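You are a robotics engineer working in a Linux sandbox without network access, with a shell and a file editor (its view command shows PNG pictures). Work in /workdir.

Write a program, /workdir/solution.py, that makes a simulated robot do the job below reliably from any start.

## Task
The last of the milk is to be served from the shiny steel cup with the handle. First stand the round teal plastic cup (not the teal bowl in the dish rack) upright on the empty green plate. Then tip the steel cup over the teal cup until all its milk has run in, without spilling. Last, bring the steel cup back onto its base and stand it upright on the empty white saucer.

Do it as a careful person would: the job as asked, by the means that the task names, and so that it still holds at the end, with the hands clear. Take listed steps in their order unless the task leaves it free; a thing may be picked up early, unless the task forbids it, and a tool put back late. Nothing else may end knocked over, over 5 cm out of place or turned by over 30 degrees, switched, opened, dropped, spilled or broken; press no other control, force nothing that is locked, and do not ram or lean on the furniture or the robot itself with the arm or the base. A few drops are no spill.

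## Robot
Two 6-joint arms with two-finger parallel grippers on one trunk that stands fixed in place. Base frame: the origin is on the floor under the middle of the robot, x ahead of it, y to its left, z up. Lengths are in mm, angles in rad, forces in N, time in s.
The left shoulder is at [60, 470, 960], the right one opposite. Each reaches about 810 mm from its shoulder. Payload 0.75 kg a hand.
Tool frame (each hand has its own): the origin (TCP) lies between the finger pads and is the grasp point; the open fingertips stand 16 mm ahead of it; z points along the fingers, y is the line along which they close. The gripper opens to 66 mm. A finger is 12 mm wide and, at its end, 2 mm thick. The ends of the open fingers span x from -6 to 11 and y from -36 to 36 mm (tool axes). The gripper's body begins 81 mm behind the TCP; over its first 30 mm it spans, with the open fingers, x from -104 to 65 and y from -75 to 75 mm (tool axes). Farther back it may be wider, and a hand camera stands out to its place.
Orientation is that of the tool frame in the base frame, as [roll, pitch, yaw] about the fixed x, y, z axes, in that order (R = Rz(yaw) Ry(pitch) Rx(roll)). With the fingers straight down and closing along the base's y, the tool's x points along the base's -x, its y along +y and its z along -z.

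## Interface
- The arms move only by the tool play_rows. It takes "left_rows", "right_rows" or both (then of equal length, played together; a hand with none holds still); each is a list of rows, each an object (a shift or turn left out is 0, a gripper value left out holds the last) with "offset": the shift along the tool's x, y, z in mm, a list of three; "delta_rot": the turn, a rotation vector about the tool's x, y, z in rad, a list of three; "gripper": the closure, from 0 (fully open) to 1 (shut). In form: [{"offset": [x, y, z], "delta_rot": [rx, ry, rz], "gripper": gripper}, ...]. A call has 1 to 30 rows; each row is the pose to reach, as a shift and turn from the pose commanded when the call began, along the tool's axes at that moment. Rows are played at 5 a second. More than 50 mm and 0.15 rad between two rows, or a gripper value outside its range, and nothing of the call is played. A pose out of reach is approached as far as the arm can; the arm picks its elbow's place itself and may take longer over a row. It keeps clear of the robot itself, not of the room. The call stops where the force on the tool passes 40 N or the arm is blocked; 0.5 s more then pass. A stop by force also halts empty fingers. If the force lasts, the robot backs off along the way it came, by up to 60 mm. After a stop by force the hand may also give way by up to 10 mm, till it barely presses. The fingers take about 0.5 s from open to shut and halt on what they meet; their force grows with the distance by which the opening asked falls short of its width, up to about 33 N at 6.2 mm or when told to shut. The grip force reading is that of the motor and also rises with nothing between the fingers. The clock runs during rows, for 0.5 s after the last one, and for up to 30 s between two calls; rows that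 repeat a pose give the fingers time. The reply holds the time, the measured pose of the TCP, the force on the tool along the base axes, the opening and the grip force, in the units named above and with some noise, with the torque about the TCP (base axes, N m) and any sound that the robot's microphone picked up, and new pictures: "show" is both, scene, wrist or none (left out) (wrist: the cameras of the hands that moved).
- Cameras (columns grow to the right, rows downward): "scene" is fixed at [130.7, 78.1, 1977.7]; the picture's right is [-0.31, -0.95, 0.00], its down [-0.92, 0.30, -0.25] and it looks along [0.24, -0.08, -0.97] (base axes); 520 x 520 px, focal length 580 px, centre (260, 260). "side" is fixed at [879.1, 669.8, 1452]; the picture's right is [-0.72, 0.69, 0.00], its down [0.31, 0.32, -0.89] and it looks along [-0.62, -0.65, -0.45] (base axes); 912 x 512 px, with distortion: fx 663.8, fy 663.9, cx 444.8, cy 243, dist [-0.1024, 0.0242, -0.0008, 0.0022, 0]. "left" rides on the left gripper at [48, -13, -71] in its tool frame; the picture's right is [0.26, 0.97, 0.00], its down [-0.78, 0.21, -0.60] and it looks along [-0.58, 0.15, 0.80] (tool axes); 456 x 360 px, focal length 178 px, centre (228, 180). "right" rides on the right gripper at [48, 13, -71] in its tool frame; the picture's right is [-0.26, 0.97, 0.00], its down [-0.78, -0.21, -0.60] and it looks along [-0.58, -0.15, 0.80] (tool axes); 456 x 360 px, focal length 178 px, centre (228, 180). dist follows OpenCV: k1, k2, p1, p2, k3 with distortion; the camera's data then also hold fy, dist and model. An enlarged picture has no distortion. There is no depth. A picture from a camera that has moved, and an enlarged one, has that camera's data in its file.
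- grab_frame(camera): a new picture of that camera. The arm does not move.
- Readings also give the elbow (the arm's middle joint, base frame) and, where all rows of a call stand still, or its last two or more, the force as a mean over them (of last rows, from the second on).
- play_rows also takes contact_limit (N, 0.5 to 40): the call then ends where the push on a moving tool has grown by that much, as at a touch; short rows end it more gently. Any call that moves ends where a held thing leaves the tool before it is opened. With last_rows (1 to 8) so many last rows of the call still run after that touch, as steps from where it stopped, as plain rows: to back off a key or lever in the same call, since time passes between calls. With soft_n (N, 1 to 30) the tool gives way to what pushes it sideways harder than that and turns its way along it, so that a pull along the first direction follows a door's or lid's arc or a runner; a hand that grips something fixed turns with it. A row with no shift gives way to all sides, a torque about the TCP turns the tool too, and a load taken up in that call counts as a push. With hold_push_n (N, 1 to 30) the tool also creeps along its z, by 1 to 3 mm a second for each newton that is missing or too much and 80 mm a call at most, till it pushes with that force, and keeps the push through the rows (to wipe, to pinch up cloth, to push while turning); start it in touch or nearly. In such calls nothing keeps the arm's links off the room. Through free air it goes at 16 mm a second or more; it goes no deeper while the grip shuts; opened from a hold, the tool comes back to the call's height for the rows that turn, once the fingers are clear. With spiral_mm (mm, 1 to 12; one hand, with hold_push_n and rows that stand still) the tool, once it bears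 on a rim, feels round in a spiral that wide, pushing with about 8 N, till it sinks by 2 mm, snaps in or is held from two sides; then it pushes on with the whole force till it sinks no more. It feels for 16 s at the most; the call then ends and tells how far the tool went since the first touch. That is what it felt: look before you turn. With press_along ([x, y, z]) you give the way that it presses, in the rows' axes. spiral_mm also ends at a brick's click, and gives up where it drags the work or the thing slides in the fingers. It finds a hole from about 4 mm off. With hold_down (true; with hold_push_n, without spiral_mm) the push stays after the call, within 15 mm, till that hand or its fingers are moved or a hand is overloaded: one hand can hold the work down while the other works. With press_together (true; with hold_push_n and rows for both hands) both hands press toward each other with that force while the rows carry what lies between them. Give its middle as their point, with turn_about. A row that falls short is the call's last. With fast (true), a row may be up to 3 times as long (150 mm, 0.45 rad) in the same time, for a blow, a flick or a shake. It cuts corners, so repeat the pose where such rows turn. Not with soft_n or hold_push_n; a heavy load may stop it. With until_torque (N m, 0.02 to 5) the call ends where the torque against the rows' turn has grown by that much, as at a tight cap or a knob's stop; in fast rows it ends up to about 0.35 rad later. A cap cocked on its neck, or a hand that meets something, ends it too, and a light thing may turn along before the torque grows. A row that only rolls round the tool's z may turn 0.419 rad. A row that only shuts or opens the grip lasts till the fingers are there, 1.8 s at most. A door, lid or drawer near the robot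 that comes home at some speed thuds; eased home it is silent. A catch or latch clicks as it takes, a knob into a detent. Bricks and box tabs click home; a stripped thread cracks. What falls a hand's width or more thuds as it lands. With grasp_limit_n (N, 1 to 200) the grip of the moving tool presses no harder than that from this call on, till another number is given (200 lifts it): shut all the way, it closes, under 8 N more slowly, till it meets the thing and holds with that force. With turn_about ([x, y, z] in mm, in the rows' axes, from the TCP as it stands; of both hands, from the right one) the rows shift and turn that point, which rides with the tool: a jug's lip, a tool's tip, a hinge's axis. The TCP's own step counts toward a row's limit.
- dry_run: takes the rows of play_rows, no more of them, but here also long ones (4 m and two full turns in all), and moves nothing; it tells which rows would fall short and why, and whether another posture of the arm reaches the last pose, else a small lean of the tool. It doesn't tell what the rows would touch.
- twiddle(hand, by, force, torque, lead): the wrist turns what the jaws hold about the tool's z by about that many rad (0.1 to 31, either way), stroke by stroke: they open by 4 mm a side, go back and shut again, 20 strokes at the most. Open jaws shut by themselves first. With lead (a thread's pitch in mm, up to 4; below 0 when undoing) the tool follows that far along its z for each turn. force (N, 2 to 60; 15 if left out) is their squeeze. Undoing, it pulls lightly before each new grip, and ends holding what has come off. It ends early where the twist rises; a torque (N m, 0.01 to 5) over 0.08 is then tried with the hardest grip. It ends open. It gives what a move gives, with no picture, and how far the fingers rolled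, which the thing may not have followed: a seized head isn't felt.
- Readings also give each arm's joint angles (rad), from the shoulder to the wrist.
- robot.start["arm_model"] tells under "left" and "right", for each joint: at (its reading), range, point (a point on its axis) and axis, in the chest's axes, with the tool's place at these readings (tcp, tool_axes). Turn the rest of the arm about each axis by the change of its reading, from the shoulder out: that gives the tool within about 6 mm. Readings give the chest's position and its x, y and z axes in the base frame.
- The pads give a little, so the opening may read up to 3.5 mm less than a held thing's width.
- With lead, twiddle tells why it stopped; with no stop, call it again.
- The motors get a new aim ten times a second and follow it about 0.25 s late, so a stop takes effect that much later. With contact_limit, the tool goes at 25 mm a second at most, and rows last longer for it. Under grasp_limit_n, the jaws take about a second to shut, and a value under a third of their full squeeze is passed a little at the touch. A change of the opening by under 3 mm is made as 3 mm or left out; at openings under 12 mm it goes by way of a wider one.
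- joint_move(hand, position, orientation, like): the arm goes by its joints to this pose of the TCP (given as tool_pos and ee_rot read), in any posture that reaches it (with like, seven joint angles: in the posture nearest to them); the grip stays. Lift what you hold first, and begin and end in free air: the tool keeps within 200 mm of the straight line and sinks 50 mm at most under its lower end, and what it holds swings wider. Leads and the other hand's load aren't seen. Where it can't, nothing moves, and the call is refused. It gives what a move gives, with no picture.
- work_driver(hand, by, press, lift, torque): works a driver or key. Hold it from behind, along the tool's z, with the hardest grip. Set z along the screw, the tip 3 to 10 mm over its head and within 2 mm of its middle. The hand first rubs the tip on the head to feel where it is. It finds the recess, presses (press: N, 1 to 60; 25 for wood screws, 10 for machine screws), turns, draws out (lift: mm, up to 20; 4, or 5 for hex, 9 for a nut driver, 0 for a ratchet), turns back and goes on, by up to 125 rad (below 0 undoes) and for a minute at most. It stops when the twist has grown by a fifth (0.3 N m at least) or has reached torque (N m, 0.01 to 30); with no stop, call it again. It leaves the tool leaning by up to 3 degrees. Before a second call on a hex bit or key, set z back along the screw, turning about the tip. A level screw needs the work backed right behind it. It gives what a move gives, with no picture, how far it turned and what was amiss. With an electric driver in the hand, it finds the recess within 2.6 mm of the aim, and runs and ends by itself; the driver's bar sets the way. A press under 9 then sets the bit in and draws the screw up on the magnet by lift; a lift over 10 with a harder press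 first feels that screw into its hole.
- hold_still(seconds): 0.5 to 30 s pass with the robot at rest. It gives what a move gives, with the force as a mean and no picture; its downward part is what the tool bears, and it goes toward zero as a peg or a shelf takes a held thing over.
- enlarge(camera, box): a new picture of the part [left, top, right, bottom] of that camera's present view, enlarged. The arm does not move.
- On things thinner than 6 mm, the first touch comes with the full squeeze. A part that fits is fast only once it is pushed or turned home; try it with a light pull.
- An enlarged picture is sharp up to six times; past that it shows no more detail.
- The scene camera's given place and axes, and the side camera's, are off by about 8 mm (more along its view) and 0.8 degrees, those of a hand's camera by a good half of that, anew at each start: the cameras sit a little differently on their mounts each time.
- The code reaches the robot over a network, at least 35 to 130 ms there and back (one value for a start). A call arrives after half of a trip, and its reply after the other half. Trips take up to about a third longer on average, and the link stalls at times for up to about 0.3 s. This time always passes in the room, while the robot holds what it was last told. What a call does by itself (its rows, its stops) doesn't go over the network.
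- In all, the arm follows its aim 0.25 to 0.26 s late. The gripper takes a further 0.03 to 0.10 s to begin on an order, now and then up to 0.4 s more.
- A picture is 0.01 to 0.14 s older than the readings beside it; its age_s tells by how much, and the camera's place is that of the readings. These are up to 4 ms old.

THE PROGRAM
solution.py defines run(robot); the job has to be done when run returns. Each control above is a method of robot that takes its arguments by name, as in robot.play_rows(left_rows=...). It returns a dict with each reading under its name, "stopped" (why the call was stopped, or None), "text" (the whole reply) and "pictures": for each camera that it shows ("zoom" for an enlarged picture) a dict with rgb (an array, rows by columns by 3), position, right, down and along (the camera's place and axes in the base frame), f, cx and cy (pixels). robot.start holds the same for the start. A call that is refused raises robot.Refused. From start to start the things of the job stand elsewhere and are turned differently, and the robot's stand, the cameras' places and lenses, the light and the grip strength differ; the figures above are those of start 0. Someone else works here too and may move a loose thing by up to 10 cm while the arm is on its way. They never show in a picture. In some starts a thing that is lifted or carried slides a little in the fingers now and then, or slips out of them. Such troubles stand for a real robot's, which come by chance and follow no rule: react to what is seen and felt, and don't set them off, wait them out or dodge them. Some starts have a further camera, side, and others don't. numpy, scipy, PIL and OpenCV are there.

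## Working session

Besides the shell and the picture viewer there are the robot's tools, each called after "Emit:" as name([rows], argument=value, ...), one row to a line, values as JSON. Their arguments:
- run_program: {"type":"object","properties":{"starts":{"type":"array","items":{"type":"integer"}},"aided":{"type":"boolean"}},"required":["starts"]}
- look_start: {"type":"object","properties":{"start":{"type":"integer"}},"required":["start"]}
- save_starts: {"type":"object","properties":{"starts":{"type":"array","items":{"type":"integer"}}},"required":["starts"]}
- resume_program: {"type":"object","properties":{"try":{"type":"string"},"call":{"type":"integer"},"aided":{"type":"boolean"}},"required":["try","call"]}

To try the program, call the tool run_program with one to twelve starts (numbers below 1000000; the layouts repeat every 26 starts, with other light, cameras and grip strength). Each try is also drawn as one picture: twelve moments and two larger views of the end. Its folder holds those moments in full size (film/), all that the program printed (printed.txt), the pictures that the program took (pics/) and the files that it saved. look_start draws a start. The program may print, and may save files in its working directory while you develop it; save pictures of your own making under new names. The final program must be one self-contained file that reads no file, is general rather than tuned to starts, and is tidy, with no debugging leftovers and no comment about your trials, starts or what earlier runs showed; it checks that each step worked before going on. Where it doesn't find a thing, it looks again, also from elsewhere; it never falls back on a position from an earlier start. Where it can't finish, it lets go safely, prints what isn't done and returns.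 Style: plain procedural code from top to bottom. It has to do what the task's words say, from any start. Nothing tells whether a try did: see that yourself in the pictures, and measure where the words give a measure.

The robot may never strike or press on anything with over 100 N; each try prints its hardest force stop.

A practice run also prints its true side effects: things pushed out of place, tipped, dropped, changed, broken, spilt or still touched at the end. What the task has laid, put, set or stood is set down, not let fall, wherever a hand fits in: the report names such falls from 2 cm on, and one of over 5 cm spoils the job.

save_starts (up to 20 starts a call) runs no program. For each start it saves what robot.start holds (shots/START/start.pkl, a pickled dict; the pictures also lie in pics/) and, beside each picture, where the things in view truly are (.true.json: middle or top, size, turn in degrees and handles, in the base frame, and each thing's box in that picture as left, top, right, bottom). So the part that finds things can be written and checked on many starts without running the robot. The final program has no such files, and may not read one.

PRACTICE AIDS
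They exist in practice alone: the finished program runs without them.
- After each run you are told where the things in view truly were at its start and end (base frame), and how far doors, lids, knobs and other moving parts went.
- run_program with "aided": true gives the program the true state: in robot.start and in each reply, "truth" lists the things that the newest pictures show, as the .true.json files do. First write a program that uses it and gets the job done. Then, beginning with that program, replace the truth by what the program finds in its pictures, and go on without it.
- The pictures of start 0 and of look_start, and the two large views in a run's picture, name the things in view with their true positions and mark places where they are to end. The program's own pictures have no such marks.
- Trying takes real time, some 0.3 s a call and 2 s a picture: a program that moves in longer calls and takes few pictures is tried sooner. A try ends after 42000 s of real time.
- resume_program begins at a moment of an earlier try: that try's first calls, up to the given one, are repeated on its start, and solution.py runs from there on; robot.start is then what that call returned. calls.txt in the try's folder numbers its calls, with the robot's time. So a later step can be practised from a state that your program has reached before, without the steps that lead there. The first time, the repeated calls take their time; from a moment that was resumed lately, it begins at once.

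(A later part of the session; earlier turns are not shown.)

```bash
cd /workdir && ls && wc -l dev/p1.py dev/p2.py dev/p3.py dev/prog.py && cat dev/mk.sh && cat dev/p1.py
```

```text
dev
pics
runs
shots
solution.py
start0
view
   386 dev/p1.py
   427 dev/p2.py
   658 dev/p3.py
  1471 dev/prog.py
  2942 total
#!/bin/bash
# usage: mk.sh PEEK VERBOSE
cd /workdir
cat dev/p1.py dev/p2.py dev/p3.py > dev/prog.py
( cat dev/prog.py; echo; echo "_PEEK=${1:-0}; _VERBOSE=${2:-0}"; cat dev/wrap.py ) > solution.py
python3 -c "import ast;ast.parse(open('solution.py').read())"
"""Serves the last of the milk.

The teal cup is carried by its rim to the green plate. The steel cup (the "pot") is turned, if need be, till its
handle is at hand, taken with one finger through the handle, emptied low over the teal cup and stood on the saucer.
Things are found by fitting their outlines to pictures, and the free hand's camera guides the working hand.
After each step, and after anything that goes wrong, the hands are cleared and the next step follows from a new look.
Poses are 4 x 4 matrices in mm and rad. A grasp is the tool's pose in the axes of the thing that it holds.
"""
import cv2
import numpy as np
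from scipy.spatial.transform import Rotation

X, Y, UP = np.eye(3)
OTHER = {"left": "right", "right": "left"}
SIDE = {"left": 1, "right": -1}

# The arms: waist, shoulder, elbow, forearm roll, wrist pitch, wrist roll. The wrist is never let come straight.
SHOULDER = {"left": np.array([60.0, 470.0, 960.0]), "right": np.array([60.0, -470.0, 960.0])}
UPPER_ARM, FOREARM, HAND, CRANK = 305.94, 300.0, 200.0, 0.1974
LOWEST = np.array([-1.65, -1.1, 0.52, -2.85, 0.2, -2.9])
HIGHEST = np.array([1.65, 1.15, 2.55, 2.85, 2.05, 2.9])
# The shoulder lifts the pot only while its burden, the mean reach of all the weight that it bears, is under this.
STRENGTH = 460.0
# Balls (x, y, z, radius; tool axes) that enclose the gripper behind its fingers, and one finger's corners.
GRIPPER = np.array([[0, y, -98, 26] for y in (-52, -26, 0, 26, 52)]
                   + [[-82, 0, -112, 32], [-45, 0, -118, 22], [48, 13, -80, 17], [48, -13, -80, 17],
                      [0, 0, -140, 36], [0, 0, -172, 34], [0, 0, -200, 40]], float)
FINGER = np.array([[8, 0, 16], [-3, 0, 16], [8, 2, 16], [-3, 2, 16], [19, 6, -43], [19, 25, -43],
                   [-28, 25, -56], [-28, 7, -56], [26, 7, -56], [26, 27, -56]], float)

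# Heights: the counter, a dish's well over it, a carried thing's foot, and what is added for a thing that hangs askew.
COUNTER, WELL, LIFT, SAG = 900.0, 10.0, 32.0, 30.0
WORK_AREA = np.array([[270.0, -500.0], [780.0, 450.0]])
# The bearings along which a thing may be moved to a better place.
SLIDES = np.radians(np.arange(80, 281, 25))

# The things. outline: (radius, height) of the wall; rings: (radius, height, sign of the edge); paint: the mix of
# red, green and blue in which the thing stands out; sign: 0 where it may be lighter or darker than what is round it;
# sure: the least quality of a fit; inset: where its colour is checked; size: the radius of a ball that holds it.
SHAPES = {
    "cup": {"outline": [(23.5, 0), (43.5, 24), (48.8, 51)], "rings": [(46.0, 51, 1)], "oval": 1.026,
            "paint": (-0.7, 0, 0.6), "sign": 1, "sure": 0.6, "inset": 0.92, "size": 58},
    "plate": {"outline": [(60, 9), (90, 21), (89.5, 23)], "rings": [(80.3, 22, 1), (84.4, 23, -1)], "oval": 1.0,
              "paint": (-0.5, 1, -0.5), "sign": 1, "sure": 0.36, "inset": 0.75, "size": 92},
    "saucer": {"outline": [(45, 9), (70, 21), (69.5, 23)], "rings": [(65.2, 22.5, -1), (63.0, 22, 1)], "oval": 1.0,
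               "paint": (0.5, 0.5, 0), "sign": 1, "sure": 0.4, "inset": 0.82, "size": 72},
    "pot": {"outline": [(37, 0), (42, 39), (30, 85)], "rings": [(30, 85, 0), (28.3, 85, -1)], "oval": 1.0,
            "paint": (0.33, 0.34, 0.33), "sign": 0, "sure": 0.5, "inset": 0.85, "size": 88},
}
NAMES = {"cup": "teal cup", "plate": "green plate", "saucer": "white saucer", "pot": "steel cup"}
# How far a cup may stand from the middle of its dish.
LEEWAY = {"cup": 30.0, "pot": 18.0}
HANDLE = np.array([[31, 0, 78], [73.8, 0, 71.7], [69.2, 0, 34.5], [39, 0, 22.5]])
HANDLE_RADIUS = 3.8
# The fingers' faces spread toward the palm, so the deeper the handle lies between them, the further they shut:
# the opening on a handle that lies well, its change for each mm of depth, and the opening on nothing.
SEATED, SPREAD, EMPTY = 5.5, 0.17, 0.8
# How the fingers go through the handle: their swing off square, and their pitch, to pour and only to turn the pot.
SWINGS = (-0.36, -0.23, -0.1, 0.03, 0.16)
POURING_PITCH, TURNING_PITCHES = 0.33, (0.36, 0.48, 0.62, 0.85)
# Rim grips: the hand's slant along the wall (degrees); the fingertips' depth, radius and lead; what the grip costs.
RIM_GRIPS = {"cup": [(0, 22, 47, 0, 0), (15, 20, 47, 6, 0.05), (30, 18, 46.5, 11, 0.2), (40, 17, 45.5, 16, 0.4),
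                     (50, 16, 44, 23, 0.6), (58, 15, 38.5, 35, 0.8)],
             "pot": [(0, 22, 28, 0, 0), (15, 20, 28, 6, 0.05), (27, 18, 26, 12, 0.25), (36, 15, 25, 16, 0.8),
                     (44, 12, 24, 20, 2.5), (51, 9, 24, 20, 5)]}
# The small turns about its three axes from which a thing's fit is begun.
SHAKES = np.array([[0, 0, 0], [1, 1, 1], [-1, -1, -1], [0, 0, 0], [1, -1, 1], [-1, 1, -1],
                   [-1, -1, 1], [1, 1, -1], [-1, 1, 1], [1, -1, -1], [0, 0, 0]])

# Pouring. Stages: the pot's tilt (degrees), its gap over the cup's rim, and the rows that it takes to get there.
LIP, LIP_AHEAD = np.array([-29.0, 0, 85]), 6.0
POUR = [(0, 38, 0), (42, 24, 18), (56, 12, 10), (66, 8, 7), (86, 7, 12), (102, 8, 10), (121, 18, 12)]

# What is known of the robot and of the job so far, and the pose in which each thing was last seen.
state = {}
world = {}


class Trouble(Exception):
    """A step did not work out."""


class Stopped(Trouble):
    """A move was cut short."""


# ---------------------------------------------------------------- poses

def unit(v):
    return v / np.linalg.norm(v)


def shift(v):
    T = np.eye(4)
    T[:3, 3] = v
    return T


def turn(v):
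    T = np.eye(4)
    T[:3, :3] = cv2.Rodrigues(np.asarray(v, float))[0]
    return T


def turn_about(point, v):
    return shift(point) @ turn(v) @ shift(-point)


def frame(origin, z, y):
    T = shift(origin)
    z = unit(z)
    y = unit(y - z * (y @ z))
    T[:3, :3] = np.column_stack([np.cross(y, z), y, z])
    return T


def inv(T):
    return np.linalg.inv(T)


def at(T, points):
    return points @ T[:3, :3].T + T[:3, 3]


def rotation(T):
    return Rotation.from_matrix(T[:3, :3]).as_rotvec()


def bearing(v):
    return np.arctan2(v[1], v[0])


def compass(angle):
    return np.array([np.cos(angle), np.sin(angle), 0.0])


def lean(T):
    """The turn that tips the vertical onto the pose's z."""
    axis = np.cross(UP, T[:3, 2])
    return axis * np.arccos(np.clip(T[2, 2], -1, 1)) / max(np.linalg.norm(axis), 1e-9)


def tilt_of(T):
    return np.degrees(np.linalg.norm(lean(T)))


def standing(T):
    """The pose without its turn about its own axis."""
    return shift(T[:3, 3]) @ turn(lean(T))


def yaw(T):
    return bearing((turn(-lean(T)) @ T)[:3, 0])


def upright(origin, angle=0.0):
    return shift(origin) @ turn(angle * UP)


def raised(T, height):
    return shift(height * UP) @ T


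def apart(A, B):
    """The distance between two things' feet, along the counter."""
    return np.linalg.norm(A[:2, 3] - B[:2, 3])


def steps(A, B, length, angle):
    """How many steps of that length and angle lead from one pose to the other."""
    far = np.linalg.norm(B[:3, 3] - A[:3, 3]) / length
    return max(1, int(np.ceil(max(far, np.linalg.norm(rotation(inv(A) @ B)) / angle))))


def between(A, B, length, angle):
    n, spin = steps(A, B, length, angle), rotation(inv(A) @ B)
    return [shift((B[:3, 3] - A[:3, 3]) * k / n) @ A @ turn(spin * k / n) for k in range(1, n + 1)]


def pointing(heading, pitch):
    """The tool's axes with the fingers along that heading, pitched down, and the hand's camera under them."""
    return turn(heading * UP) @ turn((pitch + np.pi / 2) * Y)


# ---------------------------------------------------------------- the arms' geometry

def tool_pose(hand):
    reading = state["reading"]
    T = shift(reading[hand + "_tool_pos"])
    T[:3, :3] = Rotation.from_euler("xyz", reading[hand + "_ee_rot"]).as_matrix()
    return T


def opening_of(hand):
    return state["reading"][hand + "_opening"]


def held_pose():
    held = state["held"]
    return tool_pose(held["hand"]) @ inv(held["grasp"])


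def forward(hand, q):
    slope = q[1] + q[2] - np.pi / 2
    elbow = UPPER_ARM * np.array([np.sin(q[1] + CRANK), 0, np.cos(q[1] + CRANK)])
    wrist = upright(SHOULDER[hand], q[0]) @ shift(elbow) @ turn(slope * Y) @ shift(FOREARM * X)
    return wrist @ turn(q[3] * X) @ turn(q[4] * Y) @ turn(q[5] * X) @ shift(HAND * X) @ turn(np.pi / 2 * Y)


def inverse(hand, tool):
    wrist = tool[:3, 3] - HAND * tool[:3, 2] - SHOULDER[hand]
    d = np.clip(np.linalg.norm(wrist), 50, UPPER_ARM + FOREARM - 0.01)
    waist, rise = bearing(wrist), np.arctan2(wrist[2], np.hypot(wrist[0], wrist[1]))
    shoulder = np.pi / 2 - rise - CRANK - np.arccos((UPPER_ARM ** 2 + d * d - FOREARM ** 2) / (2 * UPPER_ARM * d))
    slope = np.arccos((FOREARM ** 2 + d * d - UPPER_ARM ** 2) / (2 * FOREARM * d)) - rise
    M = turn(-slope * Y) @ turn(-waist * UP) @ tool @ turn(-np.pi / 2 * Y)
    return np.array([waist, shoulder, slope + np.pi / 2 - shoulder, np.arctan2(M[1, 0], -M[2, 0]),
                     np.arccos(np.clip(M[0, 0], -1, 1)), np.arctan2(M[0, 1], M[0, 2])])


def slack(q):
    return np.minimum(q - LOWEST, HIGHEST - q)


def burden(hand, tool, pot):
    q = inverse(hand, tool)
    reaches = (np.array([at(tool, -HAND * UP), tool[:3, 3], pot[:3, 3]]) - SHOULDER[hand]) @ compass(q[0])
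    return 0.38 * UPPER_ARM * np.sin(q[1] + CRANK) + reaches @ [0.35, 0.15, 0.12]


def overload(hand, grip, things):
    """By how much the shoulder's burden passes its strength, at the worst of these poses of the held thing."""
    if grip["kind"] == "cup":
        return -np.inf
    return max(burden(hand, T @ grip["grasp"], T) for T in things) - state["strength"]


def balls(hand, tool, opening=24.0):
    """Middles and radii of balls that enclose the fingers, the gripper and the forearm."""
    q = inverse(hand, tool)
    fingers = [[0, s * (opening / 2 + r / 2), z, r] for s in (-1, 1) for z, r in ((8, 9), (-15, 14), (-45, 24))]
    near = np.vstack([fingers, GRIPPER])
    wrist = tool[:3, 3] - HAND * tool[:3, 2]
    elbow = SHOULDER[hand] + UPPER_ARM * (np.sin(q[1] + CRANK) * compass(q[0]) + np.cos(q[1] + CRANK) * UP)
    arm = wrist + np.linspace(0.2, 1, 5)[:, None] * (elbow - wrist)
    return np.vstack([at(tool, near[:, :3]), arm]), np.r_[near[:, 3], np.full(5, 36.0)]


def circle(radius, height, oval=1.0, n=72):
    a = np.arange(n) * 2 * np.pi / n
    return np.stack([radius * oval * np.cos(a), radius / oval * np.sin(a), np.full(n, float(height))], 1)


def skin(kind, n=72):
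    return np.vstack([circle(r, z, SHAPES[kind]["oval"], n) for r, z in SHAPES[kind]["outline"]])


def room(points, radii, skip=()):
    """How far balls stay from the things on the counter, whose places are known only roughly."""
    posts = [(T[:3, 3], SHAPES[kind]["outline"][1][0] + 12, T[2, 3] + SHAPES[kind]["outline"][-1][1])
             for kind, T in world.items() if kind not in skip]
    if "pot" in world and "handle" not in skip:
        posts += [(at(world["pot"], r * X), 9, world["pot"][2, 3] + 83) for r in (40, 55, 70)]
    least = np.inf
    for middle, radius, top in posts:
        out, over = np.linalg.norm(points[:, :2] - middle[:2], axis=1) - radius, points[:, 2] - top
        gap = np.hypot(np.maximum(out, 0), np.maximum(over, 0)) + np.minimum(np.maximum(out, over), 0)
        least = min(least, np.min(gap - radii))
    return least


def body_room(kind, T):
    """How far the cup or the pot would stay from the other things in this pose."""
    if kind == "cup":
        return room(at(T, skin("cup", 12)), 0, ("cup",))
    return room(at(T, np.vstack([skin("pot", 12), HANDLE])), 0, ("pot", "handle"))


def clearance(hand, tool, skip=(), opening=24.0):
    """How far the arm stays from the counter, the things on it and the other arm."""
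    points, radii = balls(hand, tool, opening)
    others, other_radii = balls(OTHER[hand], tool_pose(OTHER[hand]), 66.0)
    arms = np.min(np.linalg.norm(points[:, None] - others, axis=2) - radii[:, None] - other_radii) - 25
    return min(room(points, radii, skip), np.min(points[:, 2] - radii) - COUNTER, arms)


def cost(hand, tools, skip=(), opening=24.0):
    """How awkward these poses are: 0 with room to spare at every joint and all round, infinite where one can't be."""
    qs = np.array([inverse(hand, tool) for tool in tools])
    spare = slack(qs).min(0)
    if spare.min() < -0.06 or np.abs(np.diff(qs, axis=0)).max(initial=0) > 2.0:
        return np.inf
    free = min(clearance(hand, tool, skip, opening) for tool in tools)
    if free < 5:
        return np.inf
    return np.sum(np.maximum(1 - spare / 0.25, 0) ** 2) + 8 * (spare.min() < 0) + max(1 - free / 25, 0) ** 2


def cheapest(options, limit=np.inf):
    """Of (cost, choice) pairs, the one with the least cost; (infinity, None) if none stays under the limit."""
    return min((o for o in options if o[0] < limit), key=lambda o: o[0], default=(np.inf, None))


# ---------------------------------------------------------------- moving

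def play(hand, rows, **options):
    """Plays rows. A stop by force with the shoulder near its limit shows that it is weaker than was thought."""
    reply = state["reading"] = state["robot"].play_rows(**{hand + "_rows": rows}, **options)
    if reply["stopped"]:
        state["drift"][hand] = np.array([0.0, 1, 0, 0, 0, 0])
        if state["held"] and "force" in reply["stopped"] and overload(hand, state["held"], [held_pose()]) > -15:
            state["strength"] -= 10
        raise Stopped(f"the {hand} arm was stopped: {reply['stopped']}")


def order_for(hand, q):
    """What to ask for so that the joints come to q: each trails by its friction, the shoulder more when reaching."""
    reach = np.linalg.norm(forward(hand, q)[:2, 3] - SHOULDER[hand][:2])
    trail = np.radians([0.12, 0.2 + 0.0013 * reach, 0.36, 0.15, 0.18, 0.18])
    return forward(hand, q + trail * (state["drift"][hand] - [0, 1, 0, 0, 0, 0]))


def follow(hand, path):
    """Moves through a list of joint angles, five a second; each call starts anew from where the arm has got to."""
    path = list(path)
    while path:
        q = inverse(hand, tool_pose(hand))
        first = last = order_for(hand, q)
        rows = []
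        while path and len(rows) < 25:
            state["drift"][hand] = np.clip(state["drift"][hand] + (path[0] - q) / 0.002, -1, 1)
            q = path.pop(0)
            for last in between(last, order_for(hand, q), 45, 0.14):
                move = inv(first) @ last
                rows.append({"offset": move[:3, 3].tolist(), "delta_rot": rotation(move).tolist()})
        play(hand, rows[:30])


def trace(hand, tools):
    path = np.array([inverse(hand, tool) for tool in [tool_pose(hand)] + tools])
    if slack(path[1:]).min() < min(-0.12, slack(path[0]).min() - 0.03) or np.abs(np.diff(path, axis=0)).max() > 1.0:
        raise Trouble(f"the {hand} arm does not reach")
    follow(hand, path[1:])


def line(hand, tool, length=15.0, angle=0.08):
    trace(hand, between(tool_pose(hand), tool, length, angle))


def settle(hand, tool, within=2.5):
    """Takes up what the arm has fallen short by, but does not go on pushing where it makes no headway."""
    for _ in range(4):
        before = tool_pose(hand)
        if steps(before, tool, within, 0.02) == 1:
            return
        line(hand, tool, 5.0)
        if steps(before, tool_pose(hand), 1.0, 0.008) == 1:
            return


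def travel(hand, tool):
    """Takes the empty hand through free air by its joints, over the top if the direct way is not clear."""
    start, goal = inverse(hand, tool_pose(hand)), inverse(hand, tool)
    ends = min(clearance(hand, T, opening=66.0) for T in (tool_pose(hand), tool))
    options = []
    for lift in (0.0, 0.12, 0.25, 0.4):
        up = np.array([0, -lift, 0, 0, 0, 0])
        path = [start]
        for q in (start + up, goal + up, goal):
            n = int(np.ceil(np.max(np.abs(q - path[-1]) / [0.06, 0.06, 0.07, 0.14, 0.12, 0.14])))
            path += list(np.linspace(path[-1], q, n + 1)[1:])
        free = min(clearance(hand, forward(hand, q), opening=66.0) for q in path)
        options.append((lift + max(min(40, ends - 3) - free, 0), path[1:]))
    follow(hand, cheapest(options)[1])


def park(hand):
    """Takes the hand aside, out of the scene camera's way."""
    tool = shift([300, SIDE[hand] * 470, 1160]) @ pointing(0, 1.2)
    if steps(tool_pose(hand), tool, 60, 0.5) > 1:
        travel(hand, tool)


def open_to(hand, opening, **options):
    play(hand, [{"gripper": 1 - opening / 66}] * 2, **options)
```

```bash
cd /workdir && cat dev/p2.py
```

```text
# ---------------------------------------------------------------- pictures

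def project(picture, points):
    d = points - picture["position"]
    depth = np.maximum(d @ picture["along"], 1.0)
    return np.stack([picture["cx"] + picture["f"] * (d @ picture["right"]) / depth,
                     picture["cy"] + picture["f"] * (d @ picture["down"]) / depth], -1)


def pixels_per_mm(picture, point):
    return picture["f"] / max((point - picture["position"]) @ picture["along"], 1.0)


def moved_camera(picture, T):
    axes = {name: T[:3, :3] @ picture[name] for name in ("right", "down", "along")}
    return dict(picture, position=at(T, np.asarray(picture["position"])), **axes)


def lens(camera):
    """The camera's data as it stands now."""
    return state["lens"][camera] if camera == "scene" else moved_camera(state["lens"][camera], tool_pose(camera))


def middle(kind, T):
    return at(T, SHAPES[kind]["outline"][-1][1] / 2 * UP)


def blot(picture, points):
    hull = cv2.convexHull(np.clip(project(picture, points), -9999, 9999).astype(np.int32))
    cv2.fillConvexPoly(picture["mask"], hull, 0)
    cv2.polylines(picture["mask"], [hull], True, 0, int(picture["f"] / 45) % 30 + 1)


def snap(camera, around, radius=None):
    """A picture, enlarged to that radius round a point if one is given. Its mask is 0 where the robot is in the way."""
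    view = lens(camera)
    if radius is None:
        picture = state["robot"].grab_frame(camera=camera)["pictures"][camera]
    else:
        size = np.array(view["rgb"].shape[1::-1])
        ball = np.vstack([circle(np.cos(a), np.sin(a), n=8) for a in (-1.2, -0.6, 0, 0.6, 1.2)])
        uv = project(view, around + radius * ball)
        low, high = np.clip(uv.min(0), 0, size).astype(int), np.clip(uv.max(0), 0, size).astype(int)
        if np.min(high - low) < 20:
            return None
        picture = state["robot"].enlarge(camera=camera, box=low.tolist() + high.tolist())["pictures"]["zoom"]
    picture = dict(picture, position=view["position"], mask=np.ones(picture["rgb"].shape[:2], np.float32))
    for hand in SIDE:
        if hand == camera:
            for s in (-1, 1):
                blot(picture, at(tool_pose(hand), (FINGER + opening_of(hand) / 2 * Y) * [1, s, 1]))
            continue
        for point, r in zip(*balls(hand, tool_pose(hand), opening_of(hand))):
            if 60 < (point - view["position"]) @ view["along"] < (around - view["position"]) @ view["along"] + 20:
                centre = np.clip(project(picture, point), -9999, 9999).astype(int).tolist()
                size = (r + 18 * (camera == "scene")) * pixels_per_mm(picture, point)
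                cv2.circle(picture["mask"], centre, int(size), 0, -1)
    return picture


def sample(image, uv):
    grid = uv.reshape(-1, uv.shape[-2], 2).astype(np.float32)
    values = cv2.remap(image, grid[..., 0], grid[..., 1], cv2.INTER_LINEAR, borderMode=cv2.BORDER_CONSTANT)
    return values.reshape(uv.shape[:-1] + image.shape[2:])


def visible(picture, uv):
    inside = np.all((uv > 3) & (uv < np.array(picture["mask"].shape[::-1]) - 4), axis=-1)
    return inside & (sample(picture["mask"], uv) > 0.5)


def tint(kind, picture, blur):
    if (kind, blur) not in picture:
        mix = np.log(picture["rgb"].astype(np.float32) + 20) @ np.float32(SHAPES[kind]["paint"])
        picture[kind, blur] = cv2.GaussianBlur(mix, (0, 0), blur)
    return picture[kind, blur]


def slopes(kind, picture, scale):
    """The directions in which the picture's tint rises, as vectors of length 1 where an edge is clear."""
    blur = max(0.7, 2 ** (round(2 * np.log2(0.8 * scale)) / 2))
    if (kind, blur, "slopes") not in picture:
        image = tint(kind, picture, blur)
        g = np.dstack([cv2.Sobel(image, cv2.CV_32F, 1, 0), cv2.Sobel(image, cv2.CV_32F, 0, 1)]) * np.float32(blur / 8)
        g /= np.sqrt((g * g).sum(2, keepdims=True) + np.float32(0.012 ** 2))
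        picture[kind, blur, "slopes"] = g * picture["mask"][..., None]
    return picture[kind, blur, "slopes"]


# ---------------------------------------------------------------- fitting a thing's edges to a picture

def pieces(line_3d, line_2d, n, sign):
    s = np.r_[0, np.cumsum(np.linalg.norm(np.diff(line_2d, axis=0), axis=1))]
    points = np.stack([np.interp(np.linspace(0, s[-1], n + 1), s, line_3d[:, i]) for i in range(3)], 1)
    return np.column_stack([points[:-1], points[1:], np.full(n, sign)])


def body_edges(kind, T, picture):
    """A thing's outline and rings as the camera sees them: rows of start, end (in its own axes) and sign."""
    shape, body = SHAPES[kind], skin(kind)
    uv = project(picture, at(T, body))
    order = cv2.convexHull(uv.astype(np.float32), returnPoints=False).ravel()
    order = np.r_[order, order[0]]
    edges = [pieces(body[order], uv[order], 120, shape["sign"])]
    for radius, height, sign in shape["rings"]:
        steep = unit(at(inv(T), picture["position"]) - height * UP)[2]
        if steep > 0.1:
            ring = circle(radius, height, shape["oval"])[np.r_[0, 71:-1:-1]]
            edges.append(pieces(ring, project(picture, at(T, ring)), min(int(110 * steep), 60), sign))
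    return np.vstack(edges)


def handle_edges(T, picture):
    eye, edges = at(inv(T), picture["position"]), []
    radii, heights = np.array(SHAPES["pot"]["outline"]).T
    for a, b in zip(HANDLE[:-1], HANDLE[1:]):
        side = HANDLE_RADIUS * unit(np.cross(b - a, a - eye))
        n = int(np.linalg.norm(np.cross(b - a, unit(a - eye))) / 3) + 1
        for s in (side, -side):
            points = a + s + np.linspace(0.1, 0.9, n + 1)[:, None] * (b - a)
            ray = points[:-1, None] + np.arange(3, 140, 4)[:, None] * unit(eye - a)
            inside = np.hypot(ray[..., 0], ray[..., 1]) < np.interp(ray[..., 2], heights, radii, left=0, right=0)
            edges.append(np.column_stack([points[:-1], points[1:], np.zeros(n)])[~inside.any(1)])
    return np.vstack(edges)


def all_edges(kind, T, picture, handle):
    edges = body_edges(kind, T, picture)
    return np.vstack([edges, handle_edges(T, picture)]) if kind == "pot" and handle else edges


def laid_out(edges, T, picture):
    """The edges' middles in the room, and their runs and outward normals in the picture."""
    a, b = at(T, edges[:, :3]), at(T, edges[:, 3:6])
    run = project(picture, b) - project(picture, a)
    return (a + b) / 2, run, run[:, ::-1] * [1, -1] / np.maximum(np.linalg.norm(run, axis=1), 1e-6)[:, None]


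def agreement(kind, edges, T, picture, shifts=np.zeros((1, 3))):
    """For each shift of the thing and each edge, how well the picture has an edge there: -1 to 1."""
    points, _, normal = laid_out(edges, T, picture)
    g = sample(slopes(kind, picture, pixels_per_mm(picture, T[:3, 3])), project(picture, shifts[:, None] + points))
    inward = -g[..., 0] * normal[:, 0] - g[..., 1] * normal[:, 1]
    across = g[..., 0] * normal[:, 1] - g[..., 1] * normal[:, 0]
    return np.where(edges[:, 6] == 0, inward ** 2 - across ** 2, edges[:, 6] * inward * np.abs(inward))


def quality(kind, T, picture, handle):
    edges = all_edges(kind, T, picture, handle)
    seen = visible(picture, project(picture, laid_out(edges, T, picture)[0]))
    return agreement(kind, edges, T, picture).sum() / max(seen.sum(), 0.55 * len(edges))


def coloured(kind, T, picture):
    """Whether the picture has the thing's colour just inside its outline."""
    uv = project(picture, at(T, body_edges(kind, T, picture)[:120, :3]))
    uv = uv.mean(0) + SHAPES[kind]["inset"] * (uv - uv.mean(0))
    r, g, b = sample(picture["rgb"], uv)[visible(picture, uv)].T + 10.0
    grey = np.maximum(np.maximum(r, g), b) < 1.4 * np.minimum(np.minimum(r, g), b)
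    right = {"cup": (g > 1.35 * r) & (b > 1.35 * r) & (b > 0.85 * g), "plate": (g > 1.15 * r) & (g > 1.15 * b),
             "saucer": grey & (g > 125), "pot": grey}[kind]
    return np.sum(~right) <= 0.45 * len(right)


def likely(kind, T, picture, shifts, count, handle):
    """The few shifts of a pose that fit the picture best, as (score, pose)."""
    score = agreement(kind, all_edges(kind, T, picture, handle)[::2], T, picture, shifts).mean(1)
    found = []
    for _ in range(count):
        i = np.argmax(score)
        found.append((score[i], shift(shifts[i]) @ T))
        score[np.linalg.norm(shifts - shifts[i], axis=1) < 9] = -1
    return found


def edge_offsets(kind, picture, uv, run, normal, sign, reach):
    """How far along its normal the picture's edge lies from each piece, and how strong it is."""
    s = np.arange(-np.ceil(reach) - 1, np.ceil(reach) + 1.1, 0.5)
    across = uv[:, None] + s[:, None] * normal[:, None]
    profile = sum(sample(tint(kind, picture, 0.7), across + k * run[:, None]) for k in (-0.33, 0, 0.33)) / 3
    usable = visible(picture, across[:, [0, -1]]).all(1)[:, None]
    fall = cv2.blur((profile[:, :-2] - profile[:, 2:]) * usable, (1, 5)) * usable
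    g = np.where(sign[:, None] == 0, np.abs(fall), np.maximum(fall * sign[:, None], 0))
    peak = g[:, 1:-1] * ((g[:, 1:-1] >= g[:, :-2]) & (g[:, 1:-1] > g[:, 2:]))
    i, k = np.arange(len(uv)), np.argmax(peak * np.exp(-(s[2:-2] / reach) ** 2), 1)
    left, centre, right = g[i, k], g[i, k + 1], g[i, k + 2]
    return s[k + 2] + 0.25 * np.clip((right - left) / np.maximum(2 * centre - left - right, 1e-6), -1, 1), peak[i, k]


def refine(kind, start, picture, handle, depth, tilt, spin):
    """Draws a pose onto the picture's edges; depth (mm), tilt and spin (rad) say how far it may be off in these."""
    pivot = middle(kind, start)
    scale, ray = pixels_per_mm(picture, pivot), unit(pivot - picture["position"])
    prior = np.zeros((6, 6))
    prior[:3, :3] = np.eye(3) / 30 ** 2 + np.outer(ray, ray) / depth ** 2
    prior[3:, 3:] = start[:3, :3] @ np.diag(1 / np.array([tilt, tilt, spin]) ** 2) @ start[:3, :3].T
    x, T = np.zeros(6), start
    for reach in np.maximum(scale * np.array([4, 3, 2, 1.5, 1.2, 1.2]), 1.5):
        edges = all_edges(kind, T, picture, handle)
        points, run, normal = laid_out(edges, T, picture)
        uv = project(picture, points)
        offset, strength = edge_offsets(kind, picture, uv, run, normal, edges[:, 6], reach)
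        nudges = [X, Y, UP] + [np.cross(axis, points - pivot - x[:3]) for axis in (X, Y, UP)]
        J = np.column_stack([((project(picture, points + 0.001 * d) - uv) * normal).sum(1) / 0.001 for d in nudges])
        dx = np.zeros(6)
        for _ in range(4):
            misfit = (offset - J @ dx) / (0.35 * reach)
            w = strength / (strength + 0.04) / (1 + misfit ** 2) ** 2 / max(scale, 1) ** 2
            dx = np.linalg.solve(J.T @ (w[:, None] * J) + prior, J.T @ (w * offset) - prior @ x)
        x += dx
        T = shift(x[:3]) @ turn_about(pivot, x[3:]) @ start
    return T


def with_handle(T, picture):
    """The pot's pose turned about its axis till the handle fits, or None if no handle stands out."""
    angles, score = np.radians(np.arange(0, 360, 3.0)), []
    for angle in angles:
        turned = T @ turn(angle * UP)
        edges = handle_edges(turned, picture)
        score.append(agreement("pot", edges, turned, picture).sum() / np.sqrt(len(edges) + 20) if len(edges) else 0)
    best = np.argmax(score)
    rival = np.max(np.array(score)[np.cos(angles - angles[best]) < np.cos(0.5)])
    return T @ turn(angles[best] * UP) if score[best] > max(1.3, 1.2 * rival) else None


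def shifts_round(point, picture, reach):
    """A grid of shifts, as fine across the view and along it as the picture can tell apart."""
    view = point - picture["position"]
    grid = np.arange(-reach, reach + 0.1, max(1.6, reach / 25, 1.1 / pixels_per_mm(picture, point)))
    deep = min(reach + 2, 30)
    n = min(round(deep / (0.025 * np.linalg.norm(view))), 5)
    depths = np.arange(-n, n + 1) * deep / max(n, 1)
    return np.stack(np.meshgrid(grid, grid, depths), -1).reshape(-1, 3) @ frame(point, view, picture["down"])[:3, :3].T


def best_near(kind, guess, picture, reach, handle, tilt, spin):
    """Tries shaken starts within reach of a guess, then close round the best so far. Straying counts against a pose."""
    ray, spread = unit(middle(kind, guess) - picture["position"]), np.array([tilt, tilt, spin])
    best, chosen = -np.inf, guess
    for k, shake in enumerate(SHAKES):
        centre, span, count = (guess, reach, 3) if k < 3 else (chosen, min(reach, 5), 1)
        pivot = middle(kind, centre)
        centre = turn_about(pivot, centre[:3, :3] @ (shake * spread / 2)) @ centre
        for _, T in likely(kind, centre, picture, shifts_round(pivot, picture, span), count, handle):
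            for _ in range(2):
                T = refine(kind, T, picture, handle, min(reach, 15), 0.7 * tilt, min(0.6 * spin, 0.2))
                stray = np.r_[rotation(inv(guess) @ T) / spread, (middle(kind, T) - middle(kind, guess)) @ ray / reach]
                score = quality(kind, T, picture, handle) - 0.015 * stray @ stray
                if score > best:
                    best, chosen = score, T
        if k == 2 and best < 0.15:
            break
    return chosen


def fit(kind, guess, picture, reach, turned, tilt):
    """The best pose within reach of a guess and its quality. turned: the guess's turn about its axis can be trusted."""
    T = best_near(kind, guess, picture, reach, turned, tilt, 2.0 if kind == "cup" and not turned else tilt / 2)
    if kind == "pot" and not turned and quality(kind, T, picture, False) > 0.25:
        handled = with_handle(T, picture)
        if handled is None:
            return 0.0, T
        T = best_near(kind, handled, picture, 5, True, 0.03, 0.12)
    return quality(kind, T, picture, True) * (1 if coloured(kind, T, picture) else 0.7), T


def portrait(camera, kind, T, margin, behind):
    """An enlarged picture of a thing. behind: None, or the kind and pose of another thing that hides part of it."""
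    picture = snap(camera, middle(kind, T), SHAPES[kind]["size"] + margin)
    if picture is not None and behind is not None:
        blot(picture, at(behind[1], skin(behind[0], 24)))
    return picture


def sight(camera, kind, guess, reach, turned=False, tilt=0.06, behind=None, strict=1.0):
    """The pose of a thing near a guess as this camera sees it, or None. After a miss, a hand's camera asks less."""
    if camera != "scene":
        strict = min(strict, max(1 - 0.06 * state["missed"].count(kind), 0.8))
    picture = portrait(camera, kind, guess, reach, behind)
    score, T = (0, None) if picture is None else fit(kind, guess, picture, reach, turned, tilt)
    return T if score > SHAPES[kind]["sure"] * strict else None


def still_there(camera, kind, T, behind):
    picture = portrait(camera, kind, T, 6, behind)
    return picture is not None and fit(kind, T, picture, 4, True, 0.02)[0] > 0.5 * SHAPES[kind]["sure"]


def search(camera, kind, low, high):
    """Looks for an upright thing anywhere between two corners on the counter; its pose or None."""
    picture = snap(camera, np.r_[(low + high) / 2, COUNTER])
    tile, heights = (160, [0]) if camera == "scene" else (70, [-22, 0, 22])
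    found = []
    for x in np.arange(low[0] + tile / 2, high[0] + tile / 2, tile):
        for y in np.arange(low[1] + tile / 2, high[1] + tile / 2, tile):
            T = upright([x, y, COUNTER])
            scale = pixels_per_mm(picture, T[:3, 3])
            if scale < 2 and visible(picture, project(picture, at(T, circle(0.6 * tile, 30, n=8)))).any():
                grid = np.arange(-tile / 2, tile / 2, max(2.0, 1.1 / scale))
                shifts = np.stack(np.meshgrid(grid, grid, heights), -1).reshape(-1, 3)
                found += likely(kind, T, picture, shifts, 3, False)
    tried = []
    for score, T in sorted(found, key=lambda f: -f[0])[:25]:
        if len(tried) < 4 and score > 0.12 and coloured(kind, T, picture) and all(apart(T, t) > 30 for t in tried):
            tried.append(T)
            T = sight(camera, kind, T, 20, tilt=0.03 if camera == "scene" else 0.06)
            if T is not None:
                return T
    return None


def search_round(hand, kind, spot, reach):
    return search(hand, kind, np.maximum(spot - reach, WORK_AREA[0]), np.minimum(spot + reach, WORK_AREA[1]))


def calibrate(hand):
    """Finds where the hand's camera truly sits, from its fingertips, seen against two different backgrounds."""
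    box = [114, 90, 342, 270]
    travel(hand, shift([380, SIDE[hand] * 350, 1110]) @ pointing(-0.4 * SIDE[hand], 1.45))
    first = state["robot"].enlarge(camera=hand, box=box)["pictures"]["zoom"]
    park(hand)
    view = moved_camera(state["robot"].enlarge(camera=hand, box=box)["pictures"]["zoom"], inv(tool_pose(hand)))
    bright = cv2.GaussianBlur(np.maximum(first["rgb"], view["rgb"]).max(2).astype(np.float32), (0, 0), 0.7)
    rows, columns = np.indices(bright.shape)
    A, b, half = np.zeros((3, 3)), np.zeros(3), opening_of(hand) / 2
    for s in (-1, 1):
        tip, beyond = project(view, np.array([[11, s * (half + 1), 16], [12, s * (half + 0.5), 16]]))
        near = np.hypot(columns - tip[0], rows - tip[1]) < 0.22 * view["f"]
        dark, light = np.percentile(bright[near], [4, 70])
        blob = ((bright < dark + 0.35 * (light - dark)) & near).astype(np.uint8)
        blob = cv2.morphologyEx(blob, cv2.MORPH_OPEN, np.ones((3, 3)))
        count, labels, stats, _ = cv2.connectedComponentsWithStats(blob)
        if count < 2:
            return
        finger = np.argwhere(labels == 1 + np.argmax(stats[1:, 4]))[:, ::-1]
        out = finger @ unit(beyond - tip)
        u, v = (finger[out > out.max() - 1].mean(0) - [view["cx"], view["cy"]]) / view["f"]
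        ray = unit(view["along"] + u * view["right"] + v * view["down"])
        across = np.eye(3) - np.outer(ray, ray)
        A, b = A + across, b + across @ [7.7, s * (half + 0.45), 16.2]
    position = np.linalg.solve(A, b)
    if np.linalg.norm(position - view["position"]) < 15:
        state["lens"][hand]["position"] = position


# ---------------------------------------------------------------- knowing where things are

def note(kind, T):
    """Remembers a thing as standing upright where it was seen, on the counter or in a dish."""
    dishes = [dish for dish in ("plate", "saucer") if kind in ("cup", "pot") and dish in world]
    height = COUNTER + WELL * any(apart(T, world[dish]) < 60 for dish in dishes)
    world[kind] = upright([T[0, 3], T[1, 3], height], yaw(T))


def looking(hand, heading, pitch, point, distance):
    """The tool pose from which its camera sees a point at that distance, between the fingers."""
    ray = distance * unit(np.array([-0.21, 0.13 * SIDE[hand], 0.97]))
    return shift(point) @ pointing(heading, pitch) @ shift(-ray - state["lens"][hand]["position"])


def overlook(hands, point, distance):
    """Brings the camera of one of these hands steeply over a point, and tells which."""
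    options = []
    for hand in hands:
        for pitch in np.arange(0.5, 1.25, 0.1):
            tool = looking(hand, bearing(point - SHOULDER[hand]), pitch, point, distance)
            far = np.linalg.norm(point - SHOULDER[hand]) / 500
            options.append((cost(hand, [tool], opening=66.0) - 2 * pitch + far, (hand, tool)))
    choice = cheapest(options)[1]
    if choice is None:
        raise Trouble("no hand's camera can be brought over the place")
    travel(*choice)
    return choice[0]


def align_scene(kind, T):
    """Shifts the scene camera till it sees a thing about where a hand's camera does, and returns that shift."""
    state["aligned"] = True
    hand = overlook(SIDE, middle(kind, T), 260)
    seen = sight(hand, kind, upright(np.r_[T[:2, 3], COUNTER], yaw(T)), 45)
    park(hand)
    if seen is None or apart(seen, T) > 45 or not still_there("scene", kind, T, None):
        return np.eye(4)
    correction = shift((seen[:3, 3] - T[:3, 3]) * [0.75, 0.75, 0])
    state["lens"]["scene"] = moved_camera(lens("scene"), correction)
    return correction


def find(kind):
    """Looks for a thing where it last was, then all over the scene picture, then with the hands' cameras."""
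    doubted = state["missed"].count(kind) % 3 == 2 and kind not in state["stood"]
    strict = 1.0 if kind == "pot" and not state["poured"] else 0.9
    T = sight("scene", kind, world[kind], 25, tilt=0.03, strict=strict) if kind in world and not doubted else None
    if T is None and not doubted:
        T = search("scene", kind, *WORK_AREA)
    if T is not None:
        ray = middle(kind, T) - lens("scene")["position"]
        T = shift(ray * (COUNTER + WELL / 2 - T[2, 3]) / ray[2]) @ T
        if not state["aligned"]:
            T = align_scene(kind, T) @ T
    spots = [world[kind][:2, 3]] if kind in world else []
    for spot in spots + [(600, 100), (600, -200), (380, 220), (380, -220), (700, 150), (700, -300)]:
        if T is None:
            hand = overlook(SIDE, np.r_[spot, COUNTER + 30], 310)
            T = search_round(hand, kind, np.array(spot), 210)
            park(hand)
    if T is None:
        state["missed"].append(kind)
        raise Trouble(f"the {NAMES[kind]} is not to be seen standing on the counter")
    note(kind, T)


def stands_on(kind, dish):
    """Whether a thing is in its dish. Two cameras may differ a little, so one that saw both at once counts too."""
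    leeway = LEEWAY[kind] + 12 * (kind in state["stood"])
    return kind in world and dish in world and apart(world[kind], world[dish]) < leeway


def milk_in_cup():
    """Whether the teal cup is white inside, as far as the scene camera sees into it."""
    picture = portrait("scene", "cup", world["cup"], 10, None)
    uv = project(picture, at(world["cup"], np.vstack([circle(r, 20) for r in (6, 12, 18)])))
    red, green, _ = sample(picture["rgb"], uv)[visible(picture, uv)].T
    return np.sum(red > 0.75 * green) >= len(red) / 3
```

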